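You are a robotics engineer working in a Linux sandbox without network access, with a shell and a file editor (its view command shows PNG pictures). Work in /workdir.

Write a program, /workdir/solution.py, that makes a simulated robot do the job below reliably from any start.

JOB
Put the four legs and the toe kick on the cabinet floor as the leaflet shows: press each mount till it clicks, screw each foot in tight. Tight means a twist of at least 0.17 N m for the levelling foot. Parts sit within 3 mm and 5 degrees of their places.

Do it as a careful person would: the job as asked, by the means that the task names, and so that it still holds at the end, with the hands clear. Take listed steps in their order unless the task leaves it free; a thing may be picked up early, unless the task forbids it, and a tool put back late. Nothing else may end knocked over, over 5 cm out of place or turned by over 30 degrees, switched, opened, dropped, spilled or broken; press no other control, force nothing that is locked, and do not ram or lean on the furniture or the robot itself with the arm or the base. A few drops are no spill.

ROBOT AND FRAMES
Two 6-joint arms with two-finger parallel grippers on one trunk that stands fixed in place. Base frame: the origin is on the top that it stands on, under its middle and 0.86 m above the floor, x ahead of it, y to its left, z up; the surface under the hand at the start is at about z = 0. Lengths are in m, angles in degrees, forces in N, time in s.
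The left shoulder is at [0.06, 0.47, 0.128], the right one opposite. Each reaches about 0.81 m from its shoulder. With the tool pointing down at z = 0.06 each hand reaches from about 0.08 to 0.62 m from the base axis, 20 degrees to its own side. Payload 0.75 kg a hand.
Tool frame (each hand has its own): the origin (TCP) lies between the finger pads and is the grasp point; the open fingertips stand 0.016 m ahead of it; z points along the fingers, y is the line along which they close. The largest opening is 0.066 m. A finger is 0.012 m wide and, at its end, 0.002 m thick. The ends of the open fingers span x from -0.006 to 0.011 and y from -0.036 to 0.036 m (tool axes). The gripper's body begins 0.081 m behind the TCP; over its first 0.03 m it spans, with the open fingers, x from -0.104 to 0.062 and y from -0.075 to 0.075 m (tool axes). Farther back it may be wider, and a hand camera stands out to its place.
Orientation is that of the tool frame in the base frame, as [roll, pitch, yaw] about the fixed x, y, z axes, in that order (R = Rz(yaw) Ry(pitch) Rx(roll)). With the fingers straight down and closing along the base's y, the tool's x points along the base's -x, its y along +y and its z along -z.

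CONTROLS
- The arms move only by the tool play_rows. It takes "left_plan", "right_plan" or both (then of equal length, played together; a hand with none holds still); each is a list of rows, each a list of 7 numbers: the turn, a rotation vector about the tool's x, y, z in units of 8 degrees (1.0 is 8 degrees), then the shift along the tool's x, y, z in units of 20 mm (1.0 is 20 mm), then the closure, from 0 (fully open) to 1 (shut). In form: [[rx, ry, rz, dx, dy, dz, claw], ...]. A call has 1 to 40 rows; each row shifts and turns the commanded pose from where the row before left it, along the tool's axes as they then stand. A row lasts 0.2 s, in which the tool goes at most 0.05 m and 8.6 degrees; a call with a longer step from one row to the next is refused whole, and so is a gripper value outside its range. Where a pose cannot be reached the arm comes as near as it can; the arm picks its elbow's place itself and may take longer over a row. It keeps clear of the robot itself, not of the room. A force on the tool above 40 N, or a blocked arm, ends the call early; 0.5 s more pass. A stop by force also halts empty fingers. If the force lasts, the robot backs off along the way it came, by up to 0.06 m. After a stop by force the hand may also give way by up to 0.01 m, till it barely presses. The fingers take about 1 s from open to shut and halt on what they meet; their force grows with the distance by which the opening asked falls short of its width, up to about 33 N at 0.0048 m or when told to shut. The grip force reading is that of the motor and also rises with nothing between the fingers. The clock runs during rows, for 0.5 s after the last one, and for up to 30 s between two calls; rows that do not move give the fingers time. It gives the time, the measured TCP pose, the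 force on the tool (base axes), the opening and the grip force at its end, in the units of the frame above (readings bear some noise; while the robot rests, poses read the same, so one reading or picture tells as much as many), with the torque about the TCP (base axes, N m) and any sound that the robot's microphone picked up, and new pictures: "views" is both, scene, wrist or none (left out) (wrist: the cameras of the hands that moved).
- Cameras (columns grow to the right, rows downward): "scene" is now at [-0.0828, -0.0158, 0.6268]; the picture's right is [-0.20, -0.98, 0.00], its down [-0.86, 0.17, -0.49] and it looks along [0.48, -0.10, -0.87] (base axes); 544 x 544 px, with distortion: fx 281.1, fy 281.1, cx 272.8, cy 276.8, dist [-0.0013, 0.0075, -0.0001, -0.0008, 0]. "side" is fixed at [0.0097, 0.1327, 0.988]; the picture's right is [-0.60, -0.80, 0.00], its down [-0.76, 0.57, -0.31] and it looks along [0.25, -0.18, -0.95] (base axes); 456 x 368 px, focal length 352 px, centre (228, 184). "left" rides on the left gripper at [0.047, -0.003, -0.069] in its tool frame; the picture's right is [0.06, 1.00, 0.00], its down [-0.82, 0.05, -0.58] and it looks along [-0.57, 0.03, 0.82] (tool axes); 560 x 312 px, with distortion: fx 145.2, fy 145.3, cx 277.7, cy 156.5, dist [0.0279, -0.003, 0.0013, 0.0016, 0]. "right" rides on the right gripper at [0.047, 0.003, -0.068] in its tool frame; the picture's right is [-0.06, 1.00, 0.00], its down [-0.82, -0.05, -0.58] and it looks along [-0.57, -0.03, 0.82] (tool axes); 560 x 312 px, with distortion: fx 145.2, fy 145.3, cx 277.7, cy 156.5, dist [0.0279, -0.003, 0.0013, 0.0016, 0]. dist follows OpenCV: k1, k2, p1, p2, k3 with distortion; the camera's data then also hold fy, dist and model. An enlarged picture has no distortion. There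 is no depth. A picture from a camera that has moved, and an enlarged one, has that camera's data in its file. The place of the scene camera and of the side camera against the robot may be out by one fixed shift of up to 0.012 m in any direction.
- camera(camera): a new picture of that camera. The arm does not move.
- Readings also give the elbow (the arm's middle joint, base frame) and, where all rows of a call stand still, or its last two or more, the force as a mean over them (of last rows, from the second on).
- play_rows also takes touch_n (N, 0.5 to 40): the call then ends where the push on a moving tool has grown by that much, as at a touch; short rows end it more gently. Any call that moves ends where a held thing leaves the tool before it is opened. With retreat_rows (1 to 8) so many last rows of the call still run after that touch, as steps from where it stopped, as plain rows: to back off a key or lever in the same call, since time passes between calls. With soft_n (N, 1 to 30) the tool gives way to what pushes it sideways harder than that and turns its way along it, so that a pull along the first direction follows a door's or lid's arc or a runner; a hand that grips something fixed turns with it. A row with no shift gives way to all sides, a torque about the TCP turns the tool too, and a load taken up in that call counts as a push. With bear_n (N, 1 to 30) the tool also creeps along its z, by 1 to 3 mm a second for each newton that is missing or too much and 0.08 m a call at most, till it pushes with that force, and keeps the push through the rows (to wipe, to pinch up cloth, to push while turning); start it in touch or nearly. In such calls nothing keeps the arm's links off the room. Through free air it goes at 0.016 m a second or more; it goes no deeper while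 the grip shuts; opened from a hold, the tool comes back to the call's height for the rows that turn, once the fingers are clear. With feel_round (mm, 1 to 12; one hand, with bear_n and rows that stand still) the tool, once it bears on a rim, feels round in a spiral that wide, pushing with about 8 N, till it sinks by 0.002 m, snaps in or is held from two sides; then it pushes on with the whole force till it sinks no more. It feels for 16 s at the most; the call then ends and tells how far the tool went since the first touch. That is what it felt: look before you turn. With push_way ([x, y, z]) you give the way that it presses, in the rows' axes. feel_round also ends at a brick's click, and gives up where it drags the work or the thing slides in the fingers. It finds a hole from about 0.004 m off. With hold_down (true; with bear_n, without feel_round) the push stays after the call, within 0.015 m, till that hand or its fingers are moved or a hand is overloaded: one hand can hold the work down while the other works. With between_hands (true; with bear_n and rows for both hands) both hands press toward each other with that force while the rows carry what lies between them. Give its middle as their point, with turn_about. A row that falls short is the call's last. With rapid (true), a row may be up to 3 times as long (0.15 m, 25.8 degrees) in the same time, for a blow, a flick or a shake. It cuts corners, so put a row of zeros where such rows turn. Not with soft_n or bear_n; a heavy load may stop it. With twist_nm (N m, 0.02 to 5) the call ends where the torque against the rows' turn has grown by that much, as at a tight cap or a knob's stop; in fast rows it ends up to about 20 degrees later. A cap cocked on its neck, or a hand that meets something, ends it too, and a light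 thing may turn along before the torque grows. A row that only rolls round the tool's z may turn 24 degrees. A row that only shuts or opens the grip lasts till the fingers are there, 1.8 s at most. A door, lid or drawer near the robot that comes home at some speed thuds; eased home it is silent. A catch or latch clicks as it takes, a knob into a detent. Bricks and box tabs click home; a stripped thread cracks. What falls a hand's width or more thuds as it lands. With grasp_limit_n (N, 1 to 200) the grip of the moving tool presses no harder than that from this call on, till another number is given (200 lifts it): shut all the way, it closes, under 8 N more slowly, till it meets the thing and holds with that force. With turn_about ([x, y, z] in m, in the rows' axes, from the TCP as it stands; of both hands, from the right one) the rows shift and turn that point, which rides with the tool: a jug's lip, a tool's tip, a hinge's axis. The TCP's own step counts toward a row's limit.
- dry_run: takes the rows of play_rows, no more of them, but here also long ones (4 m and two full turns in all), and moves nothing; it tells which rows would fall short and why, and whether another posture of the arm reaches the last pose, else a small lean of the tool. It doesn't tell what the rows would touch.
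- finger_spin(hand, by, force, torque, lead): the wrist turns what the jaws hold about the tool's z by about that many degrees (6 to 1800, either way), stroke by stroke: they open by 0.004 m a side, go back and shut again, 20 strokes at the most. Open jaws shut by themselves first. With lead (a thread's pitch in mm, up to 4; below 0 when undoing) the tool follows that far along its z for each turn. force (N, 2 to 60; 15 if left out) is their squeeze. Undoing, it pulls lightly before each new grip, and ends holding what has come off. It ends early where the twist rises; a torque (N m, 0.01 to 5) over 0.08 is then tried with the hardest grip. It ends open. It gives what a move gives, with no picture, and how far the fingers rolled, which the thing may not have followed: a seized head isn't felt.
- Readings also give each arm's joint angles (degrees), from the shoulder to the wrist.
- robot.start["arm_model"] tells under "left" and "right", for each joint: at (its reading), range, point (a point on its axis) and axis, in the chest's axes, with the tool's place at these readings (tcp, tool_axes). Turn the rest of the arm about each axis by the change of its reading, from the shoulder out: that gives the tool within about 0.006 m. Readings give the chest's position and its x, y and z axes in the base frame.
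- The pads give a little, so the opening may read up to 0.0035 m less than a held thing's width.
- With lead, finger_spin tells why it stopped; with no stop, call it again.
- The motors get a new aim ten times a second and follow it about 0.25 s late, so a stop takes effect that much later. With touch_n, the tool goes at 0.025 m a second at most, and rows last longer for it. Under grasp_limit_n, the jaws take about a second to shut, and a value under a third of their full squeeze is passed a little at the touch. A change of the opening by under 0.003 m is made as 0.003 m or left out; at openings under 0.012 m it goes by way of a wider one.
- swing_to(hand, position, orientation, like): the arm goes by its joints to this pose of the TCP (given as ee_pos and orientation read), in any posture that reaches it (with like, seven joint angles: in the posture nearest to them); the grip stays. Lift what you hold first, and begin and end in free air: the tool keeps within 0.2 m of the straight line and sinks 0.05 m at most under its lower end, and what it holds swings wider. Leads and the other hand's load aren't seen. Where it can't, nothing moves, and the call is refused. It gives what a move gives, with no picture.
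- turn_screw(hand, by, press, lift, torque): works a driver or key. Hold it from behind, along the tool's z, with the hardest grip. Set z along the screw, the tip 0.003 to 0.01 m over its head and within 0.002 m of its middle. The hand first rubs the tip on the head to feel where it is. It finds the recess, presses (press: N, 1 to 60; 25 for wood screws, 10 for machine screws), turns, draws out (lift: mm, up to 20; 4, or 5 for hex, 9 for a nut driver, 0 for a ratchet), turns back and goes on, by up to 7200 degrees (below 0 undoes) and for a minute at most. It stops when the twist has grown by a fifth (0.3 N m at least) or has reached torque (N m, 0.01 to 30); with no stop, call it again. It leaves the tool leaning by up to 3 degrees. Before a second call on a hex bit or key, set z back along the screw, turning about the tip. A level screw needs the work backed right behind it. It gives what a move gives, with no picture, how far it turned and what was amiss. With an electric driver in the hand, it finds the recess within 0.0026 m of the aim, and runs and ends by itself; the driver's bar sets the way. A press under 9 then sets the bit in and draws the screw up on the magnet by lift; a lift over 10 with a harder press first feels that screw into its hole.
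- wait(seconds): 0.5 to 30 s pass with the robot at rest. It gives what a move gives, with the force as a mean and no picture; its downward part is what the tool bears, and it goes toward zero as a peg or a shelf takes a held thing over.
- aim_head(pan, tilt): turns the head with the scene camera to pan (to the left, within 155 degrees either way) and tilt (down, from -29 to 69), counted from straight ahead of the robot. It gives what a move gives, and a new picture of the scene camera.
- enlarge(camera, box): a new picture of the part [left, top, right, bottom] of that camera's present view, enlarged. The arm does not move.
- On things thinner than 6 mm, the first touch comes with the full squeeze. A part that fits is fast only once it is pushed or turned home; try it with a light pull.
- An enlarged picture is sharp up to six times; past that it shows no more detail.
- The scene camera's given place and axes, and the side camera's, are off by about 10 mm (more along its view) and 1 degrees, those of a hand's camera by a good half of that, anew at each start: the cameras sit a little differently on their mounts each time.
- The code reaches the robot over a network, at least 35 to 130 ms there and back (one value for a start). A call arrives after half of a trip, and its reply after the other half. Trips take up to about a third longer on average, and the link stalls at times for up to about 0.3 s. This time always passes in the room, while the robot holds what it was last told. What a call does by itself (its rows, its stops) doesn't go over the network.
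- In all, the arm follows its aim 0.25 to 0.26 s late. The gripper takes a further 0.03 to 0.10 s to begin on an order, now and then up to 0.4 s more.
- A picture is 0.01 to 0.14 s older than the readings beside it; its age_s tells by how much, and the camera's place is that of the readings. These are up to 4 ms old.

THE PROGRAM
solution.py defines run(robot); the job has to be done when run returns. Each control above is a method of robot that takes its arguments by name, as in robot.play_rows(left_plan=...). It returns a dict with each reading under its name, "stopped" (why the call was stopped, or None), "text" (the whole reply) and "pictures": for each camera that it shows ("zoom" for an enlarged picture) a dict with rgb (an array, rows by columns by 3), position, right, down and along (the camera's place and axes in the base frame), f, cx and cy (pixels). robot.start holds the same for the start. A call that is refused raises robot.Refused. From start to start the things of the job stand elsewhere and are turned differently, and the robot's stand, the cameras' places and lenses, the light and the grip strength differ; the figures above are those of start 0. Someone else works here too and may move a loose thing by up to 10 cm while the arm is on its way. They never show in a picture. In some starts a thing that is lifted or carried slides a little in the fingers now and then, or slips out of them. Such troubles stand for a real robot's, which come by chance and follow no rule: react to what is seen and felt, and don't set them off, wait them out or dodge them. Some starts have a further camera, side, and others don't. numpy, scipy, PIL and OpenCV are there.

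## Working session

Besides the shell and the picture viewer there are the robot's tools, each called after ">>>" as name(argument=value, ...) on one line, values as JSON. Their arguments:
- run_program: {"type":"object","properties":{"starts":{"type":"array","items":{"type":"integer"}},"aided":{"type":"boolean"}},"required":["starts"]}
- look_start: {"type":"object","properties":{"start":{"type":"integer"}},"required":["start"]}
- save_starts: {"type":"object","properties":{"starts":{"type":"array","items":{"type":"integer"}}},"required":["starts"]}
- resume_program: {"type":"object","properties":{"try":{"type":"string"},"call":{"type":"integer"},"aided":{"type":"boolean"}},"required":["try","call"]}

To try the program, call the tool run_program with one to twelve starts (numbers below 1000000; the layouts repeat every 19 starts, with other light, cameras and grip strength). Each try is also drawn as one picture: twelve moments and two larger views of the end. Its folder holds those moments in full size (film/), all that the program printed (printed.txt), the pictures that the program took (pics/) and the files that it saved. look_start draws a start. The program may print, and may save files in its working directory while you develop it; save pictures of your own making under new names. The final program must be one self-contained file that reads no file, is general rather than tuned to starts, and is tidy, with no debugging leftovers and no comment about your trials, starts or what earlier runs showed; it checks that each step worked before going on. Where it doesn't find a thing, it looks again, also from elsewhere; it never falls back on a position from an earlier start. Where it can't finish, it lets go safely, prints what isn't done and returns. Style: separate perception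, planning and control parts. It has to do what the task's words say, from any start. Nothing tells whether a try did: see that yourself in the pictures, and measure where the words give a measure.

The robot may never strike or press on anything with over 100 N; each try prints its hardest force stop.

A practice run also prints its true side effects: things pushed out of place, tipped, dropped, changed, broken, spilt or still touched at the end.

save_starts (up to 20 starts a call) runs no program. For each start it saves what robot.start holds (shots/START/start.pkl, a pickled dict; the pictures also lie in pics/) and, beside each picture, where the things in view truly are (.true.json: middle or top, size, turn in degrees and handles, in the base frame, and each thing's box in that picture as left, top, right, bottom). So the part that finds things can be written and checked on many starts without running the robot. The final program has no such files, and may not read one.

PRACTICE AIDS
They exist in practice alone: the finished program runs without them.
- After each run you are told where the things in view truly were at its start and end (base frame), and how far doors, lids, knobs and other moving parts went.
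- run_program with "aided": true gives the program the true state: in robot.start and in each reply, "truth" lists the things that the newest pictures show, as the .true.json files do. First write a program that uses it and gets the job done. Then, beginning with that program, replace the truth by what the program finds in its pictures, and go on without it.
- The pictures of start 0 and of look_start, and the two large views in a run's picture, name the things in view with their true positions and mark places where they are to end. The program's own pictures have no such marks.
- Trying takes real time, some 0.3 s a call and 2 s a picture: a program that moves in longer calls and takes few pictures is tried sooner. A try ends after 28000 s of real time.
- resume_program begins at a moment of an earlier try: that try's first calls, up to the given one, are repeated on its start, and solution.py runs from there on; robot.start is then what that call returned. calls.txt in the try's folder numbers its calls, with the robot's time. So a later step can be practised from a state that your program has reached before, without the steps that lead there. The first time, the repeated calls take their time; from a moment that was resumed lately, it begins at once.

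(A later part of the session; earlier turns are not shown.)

```bash
cd /workdir; cat src/55_eyes*; cat src/60_planning*
```

```text
# ----------------------------------------------------------------------------
# Perception: keeping track of the table
# ----------------------------------------------------------------------------

class Trouble(Exception):
    """A step did not work out."""


Seat = namedtuple('Seat', 'shape hole')


class Table:
    """What is known about the things on the table and in the hands."""

    def __init__(self):
        self.panel = self.board = None
        self.loose = []
        self.held = {}
        self.placed = {}
        self.home = set()

    @property
    def grounds(self):
        return [self.panel, self.board, Body(ROOM, np.eye(4))]

    @property
    def assembly(self):
        return [self.panel] + [self.part(seat) for seat in self.placed]

    @property
    def everything(self):
        return self.assembly + self.loose + self.grounds[1:] + [Body(NEIGHBOURS, self.board.pose)]

    def part(self, seat):
        return Body(seat.shape, self.panel.pose @ self.placed[seat])

    def seats(self, shape):
        return [Seat(shape, hole) for hole in range(FITTINGS[shape].count)]

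    def supports(self, seat):
        """The seats of the parts that take a part."""
        if seat.shape is KICK:
            return [Seat(TUBE, 0), Seat(TUBE, 1)]
        return [] if seat.shape is MOUNT else [Seat(MOUNT if seat.shape is TUBE else TUBE, seat.hole)]

    def covered(self, seat):
        return any(seat in self.supports(other) for other in self.placed)

    def due(self):
        """The kind of part that is to be fitted next, or None."""
        return next((shape for shape in FITTINGS if not self.home.issuperset(self.seats(shape))), None)

    def mouths(self, seat):
        """The middles of the rims at which a part enters."""
        tops = [apply(self.part(below).pose, below.shape.half * UP) for below in self.supports(seat)]
        return np.array(tops or [apply(self.panel.pose, PANEL.HOLES[seat.hole])])

    def target(self, seat):
        """The pose of a part when it is home."""
        mouths = apply(inverse(self.panel.pose), self.mouths(seat))
        along = mouths[0] - mouths[-1]
        return self.panel.pose @ frame(rot_z(np.arctan2(along[1], along[0])),
                                       [*mouths.mean(0)[:2], FITTINGS[seat.shape].seat])

    def standing_out(self, seat):
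        """How far a placed part is above its home."""
        return self.placed[seat][2, 3] - FITTINGS[seat.shape].seat


class Eyes:
    """Takes pictures and brings the table up to date from them."""

    FINE = (0.003, 0.0015, 0.0008, 0.0005)

    def __init__(self, robot, table):
        self.robot, self.table = robot, table
        self.head = self.head_error = None

    def enlarged(self, camera, box, pose):
        return Picture(self.robot.enlarge(camera=camera, box=[int(x) for x in box])['pictures']['zoom'], pose)

    def mosaic(self, camera, wide):
        """A sharp picture of as much of the work area as the camera sees."""
        area = lattice(np.linspace(0.03, 0.66, 22), np.linspace(-0.5, 0.5, 35), [0, 0.1])
        pixels = wide.project(area[wide.local(area)[:, 2] > 0.5 * norm(area - wide.eye, axis=1)])
        side = wide.size[0] // 4
        low, high = np.maximum(pixels.min(0), 6), np.minimum(pixels.max(0), wide.size - 6)
        us, vs = (np.linspace(a, b - side, int(np.ceil((b - a) / (side - 3)))) for a, b in zip(low, high))
        tiles = [self.enlarged(camera, [u, v, u + side, v + side], wide.pose) for u in us for v in vs]
        return stitch(wide, tiles, 1430 * wide.eye[2])

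    def survey(self):
        """Finds the panel, the board and the loose things with the head camera, and checks the placed ones."""
        table = self.table
        self.head = Picture(self.robot.aim_head(pan=0, tilt=58)['pictures']['scene'])
        picture = self.mosaic('scene', self.head)
        if self.head_error is not None:
            picture.pose = self.head.pose @ self.head_error
        overview = Overview(picture)
        seen = self.panel_in(overview)
        table.panel = Body(PANEL, levelled(seen, PANEL_Z))
        if self.head_error is None:
            picture.pose = table.panel.pose @ inverse(seen) @ self.head.pose
            self.head_error = inverse(self.head.pose) @ picture.pose
        self.head.pose = picture.pose
        if table.board is None:
            rough = guess(overview.flat_thing(BOARD, MAT_Z, rad(np.arange(-30, 31, 2))), [0.02, 0.02, 3e-4], [0.06, 0.06, 3])
            table.board = Body(BOARD, fit_pose(BOARD, rough, [picture], (0.012, 0.006, 0.003, 0.002), [table.panel]).pose)
        for seat in [seat for seat in table.placed if not table.covered(seat)]:
            if overview.lacks(table.part(seat), table.assembly):
                if seat not in table.home:
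                    del table.placed[seat]
                table.home.discard(seat)
        table.loose = Search(overview, table).run(table.loose)

    def panel_in(self, overview):
        """The panel's pose in an overview: where it was last, or else wherever its colours show."""
        table = self.table
        spread = (0.03, 2.3) if self.head_error is None else ([0.03, 0.03, 3e-4], [0.06, 0.06, 6])
        for anew in (False, True) if table.panel else (True,):
            pose = (overview.flat_thing(PANEL, PANEL_Z, rad(np.arange(0, 360, 3))) if anew
                    else levelled(table.panel.pose, PANEL_Z))
            parts = [Body(seat.shape, pose @ part) for seat, part in table.placed.items()]
            fit = fit_pose(PANEL, guess(pose, *spread), [overview.picture], (0.02, 0.012, 0.006, 0.003, 0.0015, 0.001), parts)
            if fit.share > (0.45 if anew else 0.7):
                return fit.pose
        raise Trouble('the cabinet floor is not in sight')

    def survey_from(self, arm):
        """Searches for the missing things with a hand camera."""
        wide = Picture(self.robot.camera(camera=arm.side)['pictures'][arm.side], arm.eye)
        search = Search(Overview(self.mosaic(arm.side, wide)), self.table)
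        search.known += self.table.loose
        self.table.loose += search.run([])

    def whole(self, arm):
        return self.enlarged(arm.side, [0, 0, *arm.lens.size], arm.eye)

    def close_up(self, arm, place, radius):
        """A hand camera's picture of a ball of space."""
        lens = arm.lens
        local = apply(inverse(arm.eye), place)
        half = np.clip(lens.focal * radius * norm(local) / local[2] ** 2, 30, lens.size[1] / 2)
        middle = np.clip(lens.centre + lens.focal * local[:2] / local[2], half, lens.size - half)
        return self.enlarged(arm.side, np.r_[middle - half, middle + half], arm.eye)

    def from_head(self, arm, body):
        """The head camera's picture of a body and the panel, placed so that the panel is where the table has it."""
        panel = self.table.panel
        pixels = self.head.project(np.r_[body.points, apply(panel.pose, [side[0][0] for side in PANEL.sides])])
        half = min(np.ptp(pixels, axis=0).max() / 2 + 5, self.head.size[0] / 2)
        middle = np.clip((pixels.min(0) + pixels.max(0)) / 2, half, self.head.size - half)
        picture = self.enlarged('scene', np.r_[middle - half, middle + half], self.head.pose)
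        fit = locate(PANEL, [guess(panel.pose, [0.003, 0.003, 0.001], [0.1, 0.1, 0.6])], [picture], self.in_the_way(arm), 4)
        if fit.share > 0.4:
            picture.pose = panel.pose @ inverse(fit.pose) @ picture.pose
        return picture

    def views(self, arm, body, margin):
        """Pictures of a body. A hand sees the toe kick only edge-on, so there the head helps."""
        if any(thing.shape is KICK for thing in (body, *self.table.held.values())):
            return [self.whole(arm), self.from_head(arm, body)]
        return [self.close_up(arm, body.place, body.shape.radius + margin)]

    def in_the_way(self, arm, but=None):
        """All that may hide something while this arm is at work."""
        bodies = self.table.assembly[1:] + self.table.loose + [Body(gripper(arm.gap), arm.pose)]
        if arm.side in self.table.held:
            bodies.append(self.table.held[arm.side].moved(arm.pose))
        return [body for body in bodies if but is None or not body.same(but)]

    def panel_pictures(self, arm):
        width, height = arm.lens.size
        return [self.whole(arm), self.enlarged(arm.side, [0.23 * width, 0, 0.77 * width, 0.535 * height], arm.eye)]

    def calibrate(self, arm, looks):
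        """Fits an arm's model to pairs of joints and pictures of the panel; tells whether they agree."""
        model, panel = arm.model, self.table.panel.pose
        for spread, first in ((0.015, 0), (0.005, 2), (0.002, 3)):
            sightings = []
            for joints, pictures in looks:
                hand = model.pose(joints)
                for picture in pictures:
                    picture.pose = hand @ model.camera
                fit = locate(PANEL, [guess(panel, spread, 170 * spread)], pictures,
                             [Body(gripper(arm.gap), hand)] + self.table.loose, 20,
                             (0.02, 0.012, 0.006, 0.003, 0.0015, 0.0007)[first:])
                if fit.share > 0.5:
                    sightings.append((joints, panel @ inverse(fit.pose) @ hand @ model.camera))
            misses = model.calibrate(sightings) if sightings else []
        return len(misses) > 4 and np.median(misses) < 0.0015

    def look_at_loose(self, arm, body):
        """Measures a loose thing from close by: as it was, as standing upright, or else turned in any way."""
        shape, pictures = body.shape, self.views(arm, body, 0.02)
        others = self.in_the_way(arm, body) + [self.table.board]
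        stands = tilt_of(body.pose) < 7
        fit = locate(shape, [guess(uprighted(body.pose), [0.005, 0.005, 0.0012], [0.6, 0.6, 1.5]) if stands
                             else guess(body.pose, 0.006, 9)], pictures, others, 25)
        if fit.share < 0.7 and shape is not KICK:
            poses = [fit.pose, body.pose] + [resting(shape, frame(turn, body.place), arm.eye[:3, 3], self.table.grounds)
                                             for turn in attitudes(shape, 30)]
            fit = locate(shape, [guess(pose, 0.009, 13) for pose in poses], pictures, others, 3)
        if fit.share < (0.45 if shape is KICK else 0.6):
            raise Trouble(f'the {shape.name} is not where it was')
        body.pose = fit.pose

    def look_at_end(self, arm, tube):
        """Finds out whether the end of a fallen tube that faces the camera is the bored one."""
        picture, others = self.views(arm, tube, 0.02)[0], self.in_the_way(arm, tube)
        facing = tube.pose if tube.axis @ (picture.eye - tube.place) > 0 else tube.pose @ FLIP
        fit = locate(TUBE, [guess(pose, 0.005, 6) for pose in (facing, facing @ FLIP)], [picture], others, 12)
        if fit.share < 0.55:
            raise Trouble('the tube is not where it was')
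        facing = fit.pose if fit.pose[:3, 2] @ facing[:3, 2] > 0 else fit.pose @ FLIP
        inner, outer = (np.median(picture.colours(picture.project(apply(facing, circle(r, TUBE.half, 24)[0]))[None]))
                        for r in (0.005, 0.0125))
        tube.pose = facing if inner < 0.75 * outer else facing @ FLIP

    def look_in_hand(self, arm):
        """Measures how the hand holds its part; tells whether it was made out."""
        held = self.table.held[arm.side]
        body = held.moved(arm.pose)
        pictures, others = self.views(arm, body, 0.006), self.in_the_way(arm, body)
        turns = np.array([1, 2, 0.7] if held.shape is KICK else [2, 4, 2])
        for scale, reaches, enough in ((1, self.FINE, 0.68), (3.5, (0.005, *self.FINE), 0.55)):
            prior = guess(body.pose, [0.003 * scale, 0.0015, 0.003 * scale], turns * [1, scale, 1], backed(arm.pose, -PAD))
            fit = locate(held.shape, [prior], pictures, others, 20, reaches)
            if fit.share > enough - 0.15 * (held.shape is KICK):
                held.pose = inverse(arm.pose) @ fit.pose
                return True
        return False

    def look_at_panel(self, arm, places=()):
        """Measures the panel as this hand sees it now, most exactly round the given places."""
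        pictures = [self.whole(arm)] + [self.close_up(arm, place, 0.035) for place in places]
        prior = guess(levelled(self.table.panel.pose, PANEL_Z), [0.005, 0.005, 0.002], [0.35, 0.35, 1.2])
        fit = locate(PANEL, [prior], pictures, self.in_the_way(arm), 12, (0.008, 0.004, 0.002, 0.001, 0.0006))
        if fit.share < 0.6:
            raise Trouble('the cabinet floor is not where it was')
        self.table.panel.pose = fit.pose

    def look_at_placed(self, arm, seat):
        """Measures a part in its seat; tells whether it was found there."""
        table, shape = self.table, seat.shape
        body = table.part(seat)
        pictures, others = self.views(arm, body, 0.008), self.in_the_way(arm, body)
        pose = raised(table.target(seat), table.standing_out(seat))
        turns = np.array([1, 1, 0.3]) if shape is KICK else 1.5
        for scale in (1, 2.5):
            prior = guess(pose, [0.0015, 0.0015, 0.001 if seat in table.home else 0.003 * scale], turns * scale,
                          frame(None, pose[:3, 3] - 0.7 * shape.half * UP))
            fit = locate(shape, [prior], pictures, others, 20, self.FINE)
            if fit.share > (0.45 if shape is KICK else 0.6) and fit.count > 25:
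                table.placed[seat] = inverse(table.panel.pose) @ fit.pose
                return True
        return False


# ----------------------------------------------------------------------------
# Planning
# ----------------------------------------------------------------------------

Move = namedtuple('Move', 'cost side pose opening aim', defaults=(np.inf, None, None, None, None))
SPINS = [frame(rot_z(a)) for a in rad(np.arange(0, 360, 15))]
# Height at which the pads touch a part, how that changes as the tool leans, and the most it may lean.
HOLDS = {MOUNT: (0.007, 0.009, 90), TUBE: (0.021, 0, 90), KICK: (0.026, 0, 50), FOOT: (0.011, -0.001, 140)}
REGRASP_COST = 3.5
HOLE_REACH = 0.545


def cheapest(moves):
    return min(moves, key=lambda move: move.cost, default=Move())


def grasp(shape, lean):
    """The tool's pose on a part; it leans about the line along which the fingers close."""
    low, rise, _ = HOLDS[shape]
    across = (KICK.FACE + KICK.BACK) / 2 if shape is KICK else 0
    return backed(frame(rot_y(np.pi + rad(lean)), [0, across, low + rise * abs(np.sin(rad(lean)))]), PAD)


def grasps(shape):
    """All grasps of a part, each with its cost, the straightest first."""
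    for lean in sorted(range(-HOLDS[shape][2], HOLDS[shape][2] + 1, 10), key=abs):
        for roll in (SPINS[0], SPINS[12]) if shape is KICK else SPINS[:1]:
            yield min(abs(lean) / 40, 1.5), grasp(shape, lean) @ roll


def spins(shape):
    return SPINS[:1] if shape is KICK else SPINS


def clearance(points, obstacles, enough=0.03):
< truncated lines 295-360 >
....002, np.inf, 3 * (1 - np.minimum(room / 0.016, 1)) ** 2)
            moves.append(Move(totals.min(), side, poses[totals.argmin()], opening))
            if room[totals.argmin()] > 0.008:
                break
        return cheapest(moves)

    def seat_for(self, side, held, seats):
        """The best way to put a held part into one of the seats."""
        fitting, obstacles, back = FITTINGS[held.shape], self.table.everything, inverse(held.pose)
        return cheapest(self.best_pose(side, [self.table.target(seat) @ spin @ back for spin in spins(held.shape)],
                                       fitting.width, fitting.travel + 0.014, obstacles, 54)._replace(aim=seat)
                        for seat in seats)

    def stands(self, shape, seats, but=None):
        """Free places to set a part down, from where it can go to one of the seats, or else that are out of the way.

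        Each is a cost and the poses in which the part may rest there."""
        table, stands = self.table, []
        things = [body for body in table.assembly[1:] + table.loose if body is not but] + self.panel_track()
        helpers = [side for side in SIDES
                   if any(self.reach(side, table.mouths(seat).mean(0)) < HOLE_REACH + 0.03 for seat in seats)]
        for ground in table.grounds[0 if seats else 1:2]:
            steps = (np.linspace(-half, half, int(half / 0.0175) * 2 + 1) for half in ground.shape.HALF - 0.04)
            for place in apply(ground.pose, lattice(*steps, [0])):
                reach = min((self.reach(side, place) for side in helpers), default=0)
                for tilt in FITTINGS[shape].rests if reach < 0.54 else ():
                    count = 12 if tilt or shape is KICK else 1
                    poses = [frame(rot_z(yaw_of(ground.pose) + 2 * np.pi * k / count) @ rot_y(rad(tilt)), place)
                             for k in range(count)]
                    poses = np.array([raised(pose, place[2] - apply(pose, shape.points)[:, 2].min()) for pose in poses])
                    points = carried(poses, shape.points[::5])
                    room = clearance(points, things, 0.05)
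                    points[..., 2] = np.maximum(points[..., 2], place[2] + 0.008)
                    free = (room > 0.012) & (clearance(points, table.everything[-3:] + [table.panel]) > 0.0075)
                    if free.any():
                        cost = tilt / 40 + max(0, reach - 0.44) * 10 + (0.05 - room[free].min()) * 30
                        stands.append((cost, poses[free]))
        return sorted(stands, key=lambda stand: stand[0])

    def stand_for(self, side, held, stands):
        """The best way to set a held part down."""
        best, back, tried = Move(), inverse(held.pose), 0
        for cost, rests in stands:
            poses = [rest @ spin @ back for rest in rests for spin in spins(held.shape)[::1 if len(rests) == 1 else 6]]
            if cost > best.cost - 0.5 or tried == 10:
                break
            if self.reach(side, rests[0][:3, 3]) < 0.56 and max(map(tilt_of, poses)) > 125:
                move = self.best_pose(side, poses, FITTINGS[held.shape].width, 0.05, self.table.everything, 55)
                best, tried = cheapest([best, move._replace(cost=move.cost + cost)]), tried + 1
        return best

    def pick(self, bodies, seats):
        """The best grasp of one of the bodies: to fit it at once, or else to set it down and take it anew."""
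        shape, best = bodies[0].shape, Move()
        for extra in (0, REGRASP_COST) if seats else (REGRASP_COST,):
            stands = self.stands(shape, seats, bodies[0] if len(bodies) == 1 else None) if 0 < extra < best.cost - 2 else []
            for cost, hold in grasps(shape) if stands or not extra else ():
                held = Body(shape, inverse(hold))
                for side in SIDES if cost + extra < best.cost - 0.3 else ():
                    move = cheapest(self.best_pose(
                        side, [body.pose @ spin @ hold for spin in spins(shape)],
                        FITTINGS[shape].width, 0.035, [other for other in self.table.everything if other is not body]
                    )._replace(aim=(body, held)) for body in bodies if self.reach(side, body.place) < 0.8)
                    if move.cost + cost + extra < best.cost:
                        then = self.stand_for(side, held, stands) if extra else self.seat_for(side, held, seats)
                        best = cheapest([best, move._replace(cost=move.cost + cost + extra + then.cost)])
        return best

    def put(self, side, seats):
        """The best way to get rid of the part in a hand: aim is its seat, or None where it is set down."""
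        held = self.table.held[side]
        move = self.seat_for(side, held, seats)
        if move.cost > REGRASP_COST + 1:
            aside = self.stand_for(side, held, self.stands(held.shape, seats))
            move = cheapest([move, aside._replace(cost=aside.cost + REGRASP_COST)])
        return move

    def from_above(self, seat, hold, width):
        """The best way to bring the upright tool to a placed part; hold is its pose in the part's frame."""
        body = self.table.part(seat)
        place = apply(body.pose, hold[:3, 3])
        yaws = yaw_of(body.pose) + rad([0, 180] if seat.shape is KICK else np.arange(0, 360, 15))
        others = [other for other in self.table.everything if not other.same(body)]
        return cheapest(self.best_pose(side, [pointing_down(place, yaw) for yaw in yaws], width, 0.02, others)
                        for side in SIDES)

    def stroke(self, seat):
        """The arm to screw a foot in, the wrist's angle at which to begin a stroke, and the stroke's length."""
        body = self.table.part(seat)
        place = body.place + grasp(FOOT, 0)[:3, 3]
        others = [other for other in self.table.everything if not other.same(body)]
        rolls, options = np.arange(-165, 166, 15), []
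        for side, arm in self.arms.items():
            joints = self.upright(side, raised(frame(None, place), 0.015)[:3, 3], 0)
            if joints is not None:
                poses = [shifted(arm.model.pose(np.r_[joints[:5], rad(roll)]), -0.018 * UP) for roll in rolls]
                free = np.r_[0, clearance(carried(poses, hand_points(FULL_GAP)), others) > 0.004, 0]
                for first, end in np.flatnonzero(np.diff(free)).reshape(-1, 2):
                    options.append((end - first - 20 * self.reach(side, place), side, rolls[first], rolls[end - 1]))
        if not options:
            raise Trouble('no arm can turn the foot')
        _, side, first, last = max(options)
        return side, rad(first), last - first

    def upright(self, side, place, roll):
        """The joints that point the tool down at a place with the wrist at the given roll, or None."""
        model = self.arms[side].model
        joints = model.joints(pointing_down(place, np.arctan2(*(place - model.shoulder)[1::-1])))
        return None if joints is None else np.r_[joints[:5], roll]

    def on_foot(self, side, seat, roll):
        """The tool's pose to turn a foot, with the wrist at the given roll."""
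        joints = self.upright(side, self.table.part(seat).place + grasp(FOOT, 0)[:3, 3], roll)
        if joints is None:
            raise Trouble('the foot is out of reach')
        return self.arms[side].model.pose(joints)

    def firm_way(self, side, seat):
        """The level way, rather toward the panel's middle, in which an arm is stiffest at a seat."""
        place = self.table.part(seat).place
        way = unit((place - self.arms[side].model.shoulder) * [1, 1, 0])
        return way if way @ (self.table.panel.place - place) > 0 else -way

    def hover(self, side, pose, opening):
        """Where to look from before going on to a pose."""
        for way in (0.08, 0.06, 0.045):
            room = clearance(apply(backed(pose, way), hand_points(opening)), self.table.everything)
            if room > 0.01 and np.isfinite(self.strain(side, backed(pose, way))):
                return backed(pose, way)
        return backed(pose, 0.035)

    def lookout(self, side, pose, seat):
        """A pose near the given one from which the hand camera sees past the held part to the seat's mouth."""
        arm, held = self.arms[side], self.table.held[side]
        if seat.shape is KICK:
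            return raised(pose, FITTINGS[KICK].travel + 0.03)
        rim = self.table.mouths(seat) + circle(0.01 if seat.shape is MOUNT else 0.017, 0.001, 12)[0]
        points = np.r_[hand_points(arm.gap), held.points[::4]]
        level = [unit(way - way[2] * UP) for way in pose[:3, :2].T]
        best = -np.inf, raised(pose, FITTINGS[seat.shape].travel + 0.014)
        for back, aside, up in lattice([0, 0.02, 0.035, 0.05, 0.065], [0, -0.04, 0.04], [0.018, 0.035, 0.06]):
            place = shifted(pose, -back * level[0] + aside * level[1] + (FITTINGS[seat.shape].travel + up) * UP)
            eye = place @ arm.model.camera
            local = apply(inverse(eye), rim)
            seen = ((abs(local[:, :2]) < local[:, 2:] * [1.5, 0.98]).all(1)
                    & ~hidden(rim, eye[:3, 3], [held.moved(place), Body(gripper(arm.gap), place)]
                              + self.table.assembly[1:] + self.table.loose))
            merit = seen.mean() - 3 * norm([back, aside, up])
            if merit > best[0] and np.isfinite(self.strain(side, place)) and clearance(
                    apply(place, points), self.table.everything) > 0.012:
                best = merit, place
        return best[1]

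    def end_view(self, tube):
        """The best way to look into one end of a fallen tube."""
        moves, others = [], [body for body in self.table.everything if body is not tube]
        for side, arm in self.arms.items():
            for end, height, yaw in lattice([1, -1], [0.13, 0.17], [0, -1, 1]):
                way = end * tube.axis
                mouth, level = tube.place + TUBE.half * way, unit(way * [1, 1, 0])
                pose = pointing_down([0, 0, 0], np.arctan2(-level[1], -level[0]) + 0.6 * yaw)
                eye = mouth + (height + 0.069 - mouth[2]) * (UP + 0.75 * level)
                pose = shifted(pose, eye - apply(pose, arm.model.camera[:3, 3]))
                if (way @ unit(eye - mouth) > 0.45 and not hidden(mouth[None], eye, others)
                        and clearance(apply(pose, hand_points(FULL_GAP)), others) > 0.012):
                    moves.append(Move(self.strain(side, pose) + 5 * height + 0.3 * abs(yaw), side, pose))
        return cheapest(moves)

    def bump(self, side, goal):
        """The least lift of the shoulder that keeps the hand and its load clear on the way to a posture."""
        arm = self.arms[side]
        if self.table.panel is None:
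            return 0.0
        points = hand_points(max(arm.gap, FULL_GAP * (1 - arm.claw)))
        if side in self.table.held:
            points = np.r_[points, self.table.held[side].points[::4]]
        share = np.arange(21) / 20
        way = norm(arm.model.pose(goal)[:3, 3] - arm.pose[:3, 3])
        shortfalls = {}
        for bump in (0, 0.04, 0.1, 0.18, 0.28, 0.4):
            poses = [arm.model.pose(joints) for joints in (arm.joints, *arc(arm.joints, goal, bump, 20))]
            room = clearance(carried(poses, points), self.table.everything)
            wanted = np.minimum(room[0] - 0.002 + 0.15 * way * share, room[-1] - 0.002 + 0.15 * way * (1 - share))
            shortfalls[bump] = (np.minimum(wanted, 0.025) - room).max()
            if shortfalls[bump] <= 0:
                break
        return min(shortfalls, key=shortfalls.get)

    def parked(self, side):
        return self.arms[side].model.read_joints(pointing_down([0.24, -0.42 * SIDES[side], 0.28], rad(16) * SIDES[side]))

    def panel_views(self, side):
        """Postures, as different as can be, from which a hand camera sees the panel."""
        model, middle, sign = self.arms[side].model, self.table.panel.place, SIDES[side]
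        outward = unit((middle - model.shoulder) * [1, 1, 0])
        for spin, pitch, roll, z in ((0, 0, 0, 0.21), (80, 0, 0, 0.17), (70, 22, -18, 0.17), (0, 32, 0, 0.16),
                                     (-70, 22, 18, 0.17), (-85, 0, 0, 0.17), (-20, -18, 0, 0.19)):
            turn = (rot_z(np.arctan2(outward[1], outward[0])) @ rot_y(-rad(pitch)) @ rot([rad(roll), 0, 0])
                    @ rot_y(np.pi) @ rot_z(rad(spin * sign)))
            look = turn @ [-0.2, 0, 1]
            place = middle + look / look[2] * (z + 0.069 - PANEL_Z) - turn @ model.camera[:3, 3]
            place = np.array([np.clip(place[0], 0.15, 0.4), place[1], z])
            for nearer in np.arange(0, 0.4, 0.01):
                pose = frame(turn, place - nearer * outward)
                joints = model.joints(pose)
                if joints is not None and joints[2] > rad(35) and clearance(
                        apply(pose, hand_points(FULL_GAP)), self.table.everything) > 0.022:
                    yield joints
                    break

    def table_views(self, side):
        """Poses from which a hand camera sees its side of the board."""
        for x, y, yaw in ((0.36, 0.16, 180), (0.2, 0.2, 90), (0.3, 0.25, 0)):
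            pose = pointing_down([x, -y * SIDES[side], 0.27], rad(yaw + 45) * SIDES[side])
            if np.isfinite(self.strain(side, pose)):
                yield pose

    def workable(self, holes, spare=0.0):
        """Which holes lie over the board, so that they bear a push, and within an arm's reach."""
        inside = BOARD.HALF - abs(apply(inverse(self.table.board.pose), holes)[..., :2])
        reach = np.min([self.reach(side, holes) for side in SIDES], 0)
        return (inside.min(-1) > 0.003 + spare) & (reach < HOLE_REACH - spare)

    def panel_shift(self):
        """The least shift of the panel that makes all holes workable, or None if none is needed or will do."""
        table = self.table
        holes = apply(table.panel.pose, PANEL.HOLES)
        if self.workable(holes).all():
            return None
        rim = apply(table.panel.pose, np.concatenate([side[0][::2] for side in outline(*PANEL.HALF, -0.008, 40)]))
        fixed = [table.board] + [body for body in table.loose if body.shape is KICK]
        shifts = lattice(*[np.arange(-0.2, 0.2, 0.005)] * 2, [0])
        for spare in (0.018, 0.008):
            fair = shifts[self.workable(holes + shifts[:, None], spare).all(1)]
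            for shift in sorted(fair, key=norm)[:400]:
                if clearance(rim + shift, fixed) > 0.009:
                    return shift
        return None

    def panel_track(self):
        """The room that the panel needs to be shifted."""
        shift = self.panel_shift()
        if shift is None:
            return []
        room = Shape('track', [Block.box([*-PANEL.HALF - 0.012, -0.02], [*PANEL.HALF + 0.012, 0.2])])
        return [Body(room, shifted(self.table.panel.pose, shift * share)) for share in (0.4, 0.8, 1.1)]
```

```bash
cd /workdir; cat src/50_finding*; cat src/40_edges*
```

```text
# ----------------------------------------------------------------------------
# Perception: finding things in a view of the whole table
# ----------------------------------------------------------------------------

# Middle and spread of log brightness, log red/green and log blue/green, measured against white.
PALETTE = {WHITE: ((-0.08, 0.0, 0.0), (0.17, 0.04, 0.045)),
           BLUE: ((-0.9, -0.47, 0.58), (0.4, 0.15, 0.15)),
           MAT: ((-1.15, -0.11, -0.04), (0.22, 0.05, 0.04)),
           WOOD: ((-0.6, 0.15, -0.32), (0.4, 0.07, 0.1)),
           DARK: ((-2.05, -0.05, 0.05), (0.33, 0.12, 0.12)),
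           GREY: ((-0.9, -0.08, 0.075), (0.33, 0.05, 0.04)),
           PALE: ((-0.52, -0.03, 0.02), (0.2, 0.045, 0.05)),
           BLACK: ((-3.0, 0.0, 0.0), (0.5, 0.2, 0.2))}
WORK_AREA = np.array([[0.04, -0.5], [0.68, 0.5]])
DIRECTIONS = 8


def attitudes(shape, step):
    """Ways in which a shape may be turned, about step degrees apart; the first is upright."""
    if shape is KICK:
        return [rot_z(a) for a in rad(np.arange(0, 360, step / 4))]
    return [rot_z(a) @ rot_y(tilt) for tilt in rad(np.arange(0, 181, step))
            for a in np.linspace(0, 2 * np.pi, max(1, round(360 / step * np.sin(tilt))), endpoint=False)]


class Overview:
    """A picture of the table, halved in size and sorted into colours and edge directions."""

    def __init__(self, picture):
        self.picture = picture
        small = picture.smooth[::2, ::2]
        self.size = np.array(small.shape[1::-1])
        near = picture.project(lattice(np.arange(0.1, 0.5, 0.005), np.arange(-0.3, 0.3, 0.005), [PANEL_Z]))
        samples = picture.colours(near[picture.holds(near)][None])[0]
        white = np.median(samples[samples.min(1) >= np.percentile(samples.min(1), 85)], 0)
        logs = np.log((small + 4) / (white + 4))
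        traits = np.dstack([logs.mean(2), logs[..., 0] - logs[..., 1], logs[..., 2] - logs[..., 1]])
        odds = np.array([np.exp(-0.5 * (((traits - np.float32(middle)) / np.float32(spread)) ** 2).sum(2))
                         for middle, spread in PALETTE.values()])
        self.colours = odds / (odds.sum(0) + 0.003)
        self.colours[GREY] += self.colours[PALE]
        self.colours[PALE] = self.colours[GREY] + self.colours[WHITE]
        self.colours[DARK] += self.colours[BLACK]
        slopes = [cv2.Sobel(np.sqrt(small / white), cv2.CV_32F, *order) / 8 for order in ((1, 0), (0, 1))]
        strongest = (slopes[0] ** 2 + slopes[1] ** 2).argmax(2)[..., None]
        across, down = (np.take_along_axis(slope, strongest, 2)[..., 0] for slope in slopes)
        strength, angle = np.minimum(np.hypot(across, down) / 0.035, 1), np.arctan2(down, across)
        edges = [cv2.blur(cv2.dilate(strength * np.cos(angle - k * np.pi / DIRECTIONS) ** 8, np.ones((3, 3))), (3, 3))
                 for k in range(DIRECTIONS)]
        self.maps = np.array([cv2.dilate(layer, np.ones((2, 2))) for layer in self.colours] + edges, np.float32)

    def pixels(self, points):
        return self.picture.project(points) / 2

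    def look_up(self, layers, pixels):
        at = np.clip(np.rint(pixels).astype(int), 0, self.size - 1)
        return self.maps[layers, at[..., 1], at[..., 0]]

    def flat_thing(self, shape, z, yaws):
        """The level pose at which the shape's plan best matches the colours."""
        cell = 0.005
        xs, ys = (np.arange(low - 0.1, high + 0.1, cell) for low, high in WORK_AREA.T)
        pixels = self.pixels(lattice(xs, ys, [z])).reshape(len(xs), len(ys), 2)
        span = np.arange(-70, 71) * cell
        offsets = lattice(span, span, [0]).reshape(len(span), len(span), 3)
        best = (-np.inf, None)
        for yaw in yaws:
            local = offsets @ rot_z(yaw)
            score = sum(cv2.filter2D(self.look_up(colour, pixels), -1, weight, borderType=cv2.BORDER_CONSTANT)
                        for colour, weight in shape.plan(local[..., 0], local[..., 1]).items())
            i, j = np.unravel_index(score.argmax(), score.shape)
            if score[i, j] > best[0]:
                best = score[i, j], frame(rot_z(yaw), [xs[i], ys[j], z])
        return best[1]

    def places(self, shape, allowed):
        """The pixels at which the shape's colours and edges show, the best first."""
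        pixels = lattice(np.arange(0, self.size[0], 2), np.arange(0, self.size[1], 2), [0])[:, :2].astype(int)
        places = self.picture.on_level(2 * pixels, MAT_Z + 0.9 * shape.half)
        likely = cv2.blur(sum(self.colours[colour] for colour in shape.skin), (17, 17))[pixels[:, 1], pixels[:, 0]]
        keep = allowed(places) & (likely > (0.15 if shape is KICK else 0.35))
        pixels, places, scores = pixels[keep], places[keep], np.zeros(keep.sum())
        cells, turns = (places[:, :2] // 0.15) @ [1, 100], attitudes(shape, 22.5)
        for cell in np.unique(cells):
            here = cells == cell
            scores[here] = np.max([self.match(shape, frame(turn, places[here].mean(0)), pixels[here])
                                   for turn in turns], 0)
        found = []
        while len(found) < 40 and scores.max(initial=0) > 0.1:
            found.append(pixels[scores.argmax()])
            scores[norm(places - places[scores.argmax()], axis=1) < 0.022] = 0
        return found

    def guesses(self, shape, pixel):
        """A few different poses at which the shape matches round the pixel."""
        pixels = pixel + lattice(np.arange(-7, 8), np.arange(-7, 8), [0])[:, :2].astype(int)
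        places = self.picture.on_level(2 * pixels, MAT_Z + 0.9 * shape.half)
        turns = np.array(attitudes(shape, 15))
        scores = np.array([self.match(shape, frame(turn, places.mean(0)), pixels) for turn in turns])
        merit, axes = scores.max(1), turns[:, :, 0 if shape is KICK else 2]
        picks = {0}
        for _ in range(4):
            k = merit.argmax()
            picks.add(k)
            merit *= 1 - 0.04 * (axes @ axes[k] > 0.85)
            merit[k] = 0
        return [frame(turns[k], places[scores[k].argmax()]) for k in picks if scores[k].max() > 0.7 * scores.max()]

    def match(self, shape, pose, pixels):
        """How well the shape, looking as it does at this pose, matches at each of the pixels."""
        pose, edges, (spots, colours) = shape.sketch(pose, self.picture.eye)
        middle, stride = self.pixels(pose[:3, 3]), np.array([1, self.size[0]])

        def mean(layers, points, where):
            offsets = layers * self.size.prod() + np.rint(self.pixels(apply(pose, points)) - middle).astype(int) @ stride
            return self.maps.take((where @ stride)[:, None] + offsets, mode='clip').mean(1)

        score = np.min([mean(colour, spots[colours == colour], pixels)
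                        for colour in shape.skin if (colours == colour).sum() > 3], 0)
        fair = score > 0.35
        if fair.any():
            points, tangents = (values[::2] for values in edges[:2])
            along = self.pixels(apply(pose, points + 1e-4 * tangents)) - self.pixels(apply(pose, points))
            directions = np.rint(np.arctan2(along[:, 0], -along[:, 1]) * DIRECTIONS / np.pi).astype(int) % DIRECTIONS
            score[fair] *= mean(len(PALETTE) + directions, points, pixels[fair]) * (len(points) / 80) ** 0.15
        return score * fair

    def colour_share(self, body, occluders):
        """The share of the body's skin that shows the right colour, and the share that is in sight."""
        spots, colours = body.shape.spots(apply(inverse(body.pose), self.picture.eye))
        spots = apply(body.pose, spots)
        seen = ~hidden(spots, self.picture.eye, occluders)
        right = self.look_up(colours, self.pixels(spots))
        shares = [right[seen & (colours == colour)] for colour in body.shape.skin]
        return min([share.mean() for share in shares if len(share) > 3], default=0), seen.mean()

    def lacks(self, body, things):
        """Whether a body that should be in sight does not show."""
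        others = [thing for thing in things if not thing.same(body)]
        fit = fit_pose(body.shape, guess(body.pose, 0.002, 2), [self.picture], (0.003, 0.002, 0.0015), others)
        colour, in_sight = self.colour_share(Body(body.shape, fit.pose), others)
        return in_sight > 0.35 and fit.share * colour < 0.25

    def stands_out(self, body):
        """Near 1 if the body's main colour ends at its outline, less if it goes on all round."""
        pixels = self.pixels(body.points)
        ways = circle(1, 0, 24)[0][:, :2]
        halo = pixels[(pixels @ ways.T).argmax(0)] + 4 * ways
        return min(1, 1.4 - self.look_up(next(iter(body.shape.skin)), halo).mean())


def resting(shape, pose, eye, grounds):
    """The pose, moved along the line of sight to the nearest place where the shape rests on a ground."""
    ray, points = pose[:3, 3] - eye, apply(pose, shape.points)

    def depth(ground, ways):
        return ground.shape.pieces[0].distance(apply(inverse(ground.pose), points + ways[..., None] * ray))

    landings = []
    for ground in grounds:
        ways = (ground.place[2] - points[:, 2]) / ray[2]
        landings += sorted(ways[depth(ground, ways) < 0.0005])[:1]
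    return shifted(pose, ray * min(landings, key=lambda way: abs(way) + sum(
        depth(ground, np.array(way)).min() < -0.005 for ground in grounds)))


def plausibility(body):
    """Most things stand upright, and a tube that neither stands nor lies needs something to lean on."""
    tilt = tilt_of(body.pose)
    if body.shape is TUBE:
        return 1.0 if tilt < 7 else 0.85 if abs(tilt - 90) < 8 else 0.7
    return 1.0 if tilt < (4 if body.shape is KICK else 13) else 0.85


def overlap(body, other):
    """Whether two bodies take up the same room."""
    return (norm(body.place - other.place) < 0.024 or (other.distance(body.points) < -0.001).mean() > 0.12
            or (body.distance(other.points) < -0.001).mean() > 0.12)


class Search:
    """Finds the loose things on and round the board in an overview.

    The clearest are taken first; what they explain or hide is left out of the further search."""

    def __init__(self, overview, table):
        self.overview, self.picture, self.table = overview, overview.picture, table
        self.known, self.found, self.rated = table.assembly[1:], [], []

    def allowed(self, places):
        beyond = abs(apply(inverse(self.table.board.pose), places)[:, :2]) - BOARD.HALF
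        return (beyond.max(1) < 0.13) & (np.hypot(places[:, 0] - 0.04, abs(places[:, 1]) - 0.47) > 0.125)

    def missing(self, shape):
        counted = *self.known, *self.found, *self.table.held.values()
        return max(0, FITTINGS[shape].count - sum(body.shape is shape for body in counted))

    def judged(self, shape, pose, reaches=(0.003, 0.003, 0.002, 0.0015)):
        others = self.known + self.found
        pose, share, count = fit_pose(shape, guess(pose, [0.02, 0.02, 0.006], 17), [self.picture], reaches, others)
        body = Body(shape, resting(shape, pose, self.picture.eye, self.table.grounds))
        colour, in_sight = self.overview.colour_share(body, others)
        body.quality = (share * colour * (count / 120) ** 0.2 * min(2 * in_sight, 1)
                        * self.overview.stands_out(body) * plausibility(body))
        return body

    def accept(self, bar):
        while True:
            self.rated = [body for body in self.rated if self.missing(body.shape) and body.quality > 0.2
                          and not any(overlap(body, other) for other in self.known + self.found)]
            best = max(self.rated, key=lambda body: body.quality, default=None)
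            if best is None or best.quality < bar:
                return
            self.found.append(best)
            self.rated = [self.judged(body.shape, body.pose, (0.003, 0.0015))
                          if best.hides(body.points, self.picture.eye).any() else body
                          for body in self.rated if not overlap(body, best)]

    def out_of_sight(self, body):
        points = body.points
        seen = ~hidden(points, self.picture.eye, self.known + self.found)
        return (seen & self.picture.holds(self.picture.project(points))).mean() < 0.6

    def run(self, expected):
        """Returns the things found. Expected ones that are out of sight are taken to be still there."""
        self.rated = [self.judged(body.shape, body.pose) for body in expected]
        self.accept(0.38)
        self.found += [body for body in expected if self.missing(body.shape) and self.out_of_sight(body)
                       and not any(overlap(body, other) for other in self.found)]
        queues = {shape: self.overview.places(shape, self.allowed) for shape in FITTINGS if self.missing(shape)}
        for batch, bar in ((1, 0.58), (5, 0.48), (14, 0.3)):
            taken = [self.overview.pixels(body.place) for body in self.known + self.found]
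            for shape, queue in queues.items():
                queue = [pixel for pixel in queue if all(norm(pixel - other) > 8 for other in taken)]
                count = self.missing(shape) and self.missing(shape) + batch
                self.rated += [self.judged(shape, resting(shape, pose, self.picture.eye, self.table.grounds))
                               for pixel in queue[:count] for pose in self.overview.guesses(shape, pixel)]
                queues[shape] = queue[count:]
            self.accept(bar)
        return self.found


# ----------------------------------------------------------------------------
# Perception: pictures and fitting shapes to their edges
# ----------------------------------------------------------------------------

def camera_pose(data):
    u, _, v = np.linalg.svd(np.column_stack([data['right'], data['down'], data['along']]))
    return frame(u @ v, data['position'])


class Picture:
    """A picture without distortion and the pose that it was taken from."""

    def __init__(self, data, pose=None):
        self.rgb = np.asarray(data['rgb'])
        self.smooth = cv2.GaussianBlur(self.rgb.astype(np.float32), (0, 0), 0.9)
        self.size = np.array(self.rgb.shape[1::-1])
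        self.focal = data['f']
        self.centre = np.array([data['cx'], data['cy']]) - 0.5
        self.pose = camera_pose(data) if pose is None else pose
        self.grain = max(0.3, 0.55 * np.percentile(norm(np.diff(self.smooth[::4, ::2], axis=1), axis=2), 35))

    @property
    def eye(self):
        return self.pose[:3, 3]

    def local(self, points):
        return (points - self.eye) @ self.pose[:3, :3]

    def project(self, points):
        local = self.local(points)
        return self.centre + self.focal * local[..., :2] / np.maximum(local[..., 2:], 1e-3)

    def holds(self, pixels, margin=3):
        return ((pixels > margin) & (pixels < self.size - 1 - margin)).all(-1)

    def rays(self, pixels):
        flat = (np.asarray(pixels, float) - self.centre) / self.focal
        return np.concatenate([flat, np.ones(flat.shape[:-1] + (1,))], -1) @ self.pose[:3, :3].T

    def on_level(self, pixels, z):
        rays = self.rays(pixels)
        return self.eye + rays * (z - self.eye[2]) / rays[..., 2:]

    def colours(self, pixels):
        grid = pixels.reshape(len(pixels), -1, 2).astype(np.float32)
        found = cv2.remap(self.smooth, grid, None, cv2.INTER_LINEAR, borderMode=cv2.BORDER_REPLICATE)
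        return found.reshape(pixels.shape[:-1] + (3,))

    def edges_near(self, points, tangents, signs, reach, length):
        """Finds the edge next to each point, within reach pixels, and how far it stands out of the grain.

        A sign of 1 asks for an edge that is darker to the left of the tangent."""
        pixels = self.project(points)
        along = unit(self.project(points + 1e-4 * tangents) - pixels)
        across = np.c_[-along[:, 1], along[:, 0]]
        steps, spans = np.arange(-reach - 2, reach + 3), np.linspace(-length, length, 3 if length < 2 else 5)
        profile = self.colours(pixels[:, None, None] + steps[None, :, None, None] * across[:, None, None]
                               + spans[None, None, :, None] * along[:, None, None]).mean(2)
        slope = (profile[:, 2:] - profile[:, :-2]) / 2
        strength = np.where(slope.sum(2) * signs[:, None] < 0, 0, norm(slope, axis=2))
        contrast = strength / np.sqrt(profile[:, 1:-1].mean(2) + 8)
        before, here, after = contrast[:, :-2], contrast[:, 1:-1], contrast[:, 2:]
        offsets = steps[2:-2] + 0.5 * (before - after) / np.minimum(before - 2 * here + after, -1e-6)
        merit = np.where((here >= before) & (here > after),
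                         np.sqrt(here) * np.exp(-0.5 * (offsets / (0.8 * reach + 0.5)) ** 2), 0)
        rows, best = np.arange(len(points)), merit.argmax(1)
        found = merit[rows, best] > 0
        return (pixels + across * np.where(found, offsets[rows, best], 0)[:, None], across,
                strength[rows, best + 1] * found / self.grain)


def stitch(wide, tiles, focal):
    """Joins enlarged pictures into one, each brought to the brightness of the wide picture."""
    corners = np.array([(np.array([u, v]) - tile.centre) * focal / tile.focal
                        for tile in tiles for u, v in ((0, 0), tile.size - 1)])
    centre, size = -corners.min(0), np.ptp(corners, axis=0).astype(int)

    def resampled(picture, values, border):
        scale = focal / picture.focal
        warp = np.c_[scale * np.eye(2), centre - scale * picture.centre]
        return cv2.warpAffine(values, warp, tuple(int(n) for n in size), borderMode=border)

    coarse = resampled(wide, wide.rgb.astype(np.float32), cv2.BORDER_REPLICATE)
    total, weights = coarse * 1e-4, np.full(coarse.shape[:2], 1e-4, np.float32)
    for tile in tiles:
        fine = resampled(tile, tile.rgb.astype(np.float32), cv2.BORDER_REPLICATE)
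        ramps = [np.minimum(np.arange(n), np.arange(n)[::-1]).clip(0, 20) / 20 for n in tile.size[::-1]]
        weight = resampled(tile, np.outer(*ramps).astype(np.float32), cv2.BORDER_CONSTANT)
        fair = (weight > 0.5) & (fine.max(2) < 240) & (coarse.min(2) > 25) & (fine.min(2) > 25)
        gain = np.median(coarse[fair] / fine[fair], 0) if fair.sum() > 100 else 1
        total += fine * gain * weight[..., None]
        weights += weight
    rgb = (total / weights[..., None]).clip(0, 255).astype(np.uint8)
    return Picture({'rgb': rgb, 'f': focal, 'cx': centre[0] + 0.5, 'cy': centre[1] + 0.5}, wide.pose)


TRUST = 0.1
Guess = namedtuple('Guess', 'pose spread')
Fit = namedtuple('Fit', 'pose share count')


def guess(pose, shifts, turns, pivot=None):
    """A pose that may be off by shifts along, and turns (degrees) about, the axes of a pivot."""
    pivot = frame(None, pose[:3, 3]) if pivot is None else pivot
    axes, lever, turns = pivot[:3, :3], pose[:3, 3] - pivot[:3, 3], rad(turns)
    return Guess(pose, np.block([[axes * shifts, np.cross(axes.T, lever).T * turns], [np.zeros((3, 3)), axes * turns]]))


def find_edges(shape, pose, picture, reach, occluders):
    """Pairs the edge points of a shape that are in sight with edges of the picture, within a reach in metres."""
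    points, tangents, signs = shape.edges(apply(inverse(pose), picture.eye))
    world = apply(pose, points)
    seen = picture.holds(picture.project(world)) & (picture.local(world)[:, 2] > 0.02)
    seen[seen] = ~hidden(world[seen], picture.eye, occluders)
    if seen.sum() < 3:
        return None
    world, tangents = world[seen], tangents[seen] @ pose[:3, :3].T
    scale = picture.focal / np.median(picture.local(world)[:, 2])
    pixels, across, strength = picture.edges_near(
        world, tangents, signs[seen], int(np.clip(reach * scale, 2, 60)), np.clip(0.0012 * scale, 1.5, 4))
    breadth = norm(np.cross(tangents, unit(world - picture.eye)), axis=1)
    return picture, points[seen], pixels, across, breadth, np.clip((strength - 1.6) / 3, 0, 1), max(0.25 * reach * scale, 0.35)


def fit_pose(shape, prior, pictures, reaches, occluders=(), start=None):
    """Moves a shape from a guess until its edges lie on those in the pictures, sought within each reach in turn."""
    pose, firmness = prior.pose if start is None else start, np.linalg.inv(prior.spread @ prior.spread.T)
    for reach in reaches:
        matches = list(filter(None, (find_edges(shape, pose, picture, reach, occluders) for picture in pictures)))
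        if not matches:
            return Fit(prior.pose, 0.0, 0)
        for _ in range(4):
            normal, pull = firmness, -firmness @ difference(pose, prior.pose)
            count = sought = 0
            for picture, points, pixels, across, breadth, weight, sigma in matches:
                world = apply(pose, points)
                local = picture.local(world)
                miss = ((picture.project(world) - pixels) * across).sum(1) / sigma
                gradient = np.c_[across, -(across * local[:, :2]).sum(1) / local[:, 2]]
                gradient = gradient @ picture.pose[:3, :3].T * picture.focal / (local[:, 2:] * sigma)
                jacobian = np.c_[gradient, np.cross(world - pose[:3, 3], gradient)]
                trust = TRUST * breadth * weight / (1 + (miss / 1.5) ** 2) ** 2
                normal = normal + jacobian.T @ (jacobian * trust[:, None])
                pull = pull - jacobian.T @ (trust * miss)
                count, sought = count + breadth @ ((abs(miss) < 2.5) & (weight > 0.3)), sought + breadth.sum()
            pose = twisted(pose, np.linalg.solve(normal, pull))
    return Fit(pose, count / sought, count)


def locate(shape, guesses, pictures, occluders, tries, reaches=(0.005, 0.003, 0.0015, 0.0008)):
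    """The best of several fits that begin scattered round the guesses."""
    occluders = [body for body in occluders if any(
        body.hides(apply(guesses[0].pose, shape.points), picture.eye).any() for picture in pictures)]
    scatter = np.random.default_rng(0).normal(size=(tries, 6))
    scatter[0] = 0
    best, best_merit = Fit(guesses[0].pose, 0.0, 0), 0
    for k, draw in enumerate(scatter):
        for prior in guesses:
            fit = fit_pose(shape, prior, pictures, reaches, occluders, twisted(prior.pose, prior.spread @ draw))
            surprise = norm(np.linalg.solve(prior.spread, difference(fit.pose, prior.pose)))
            merit = fit.share * fit.count ** 0.5 * np.exp(-0.004 * surprise ** 2)
            if merit > best_merit:
                best, best_merit = fit, merit
        if best.share > 0.92 - 0.015 * k:
            break
    return best
```

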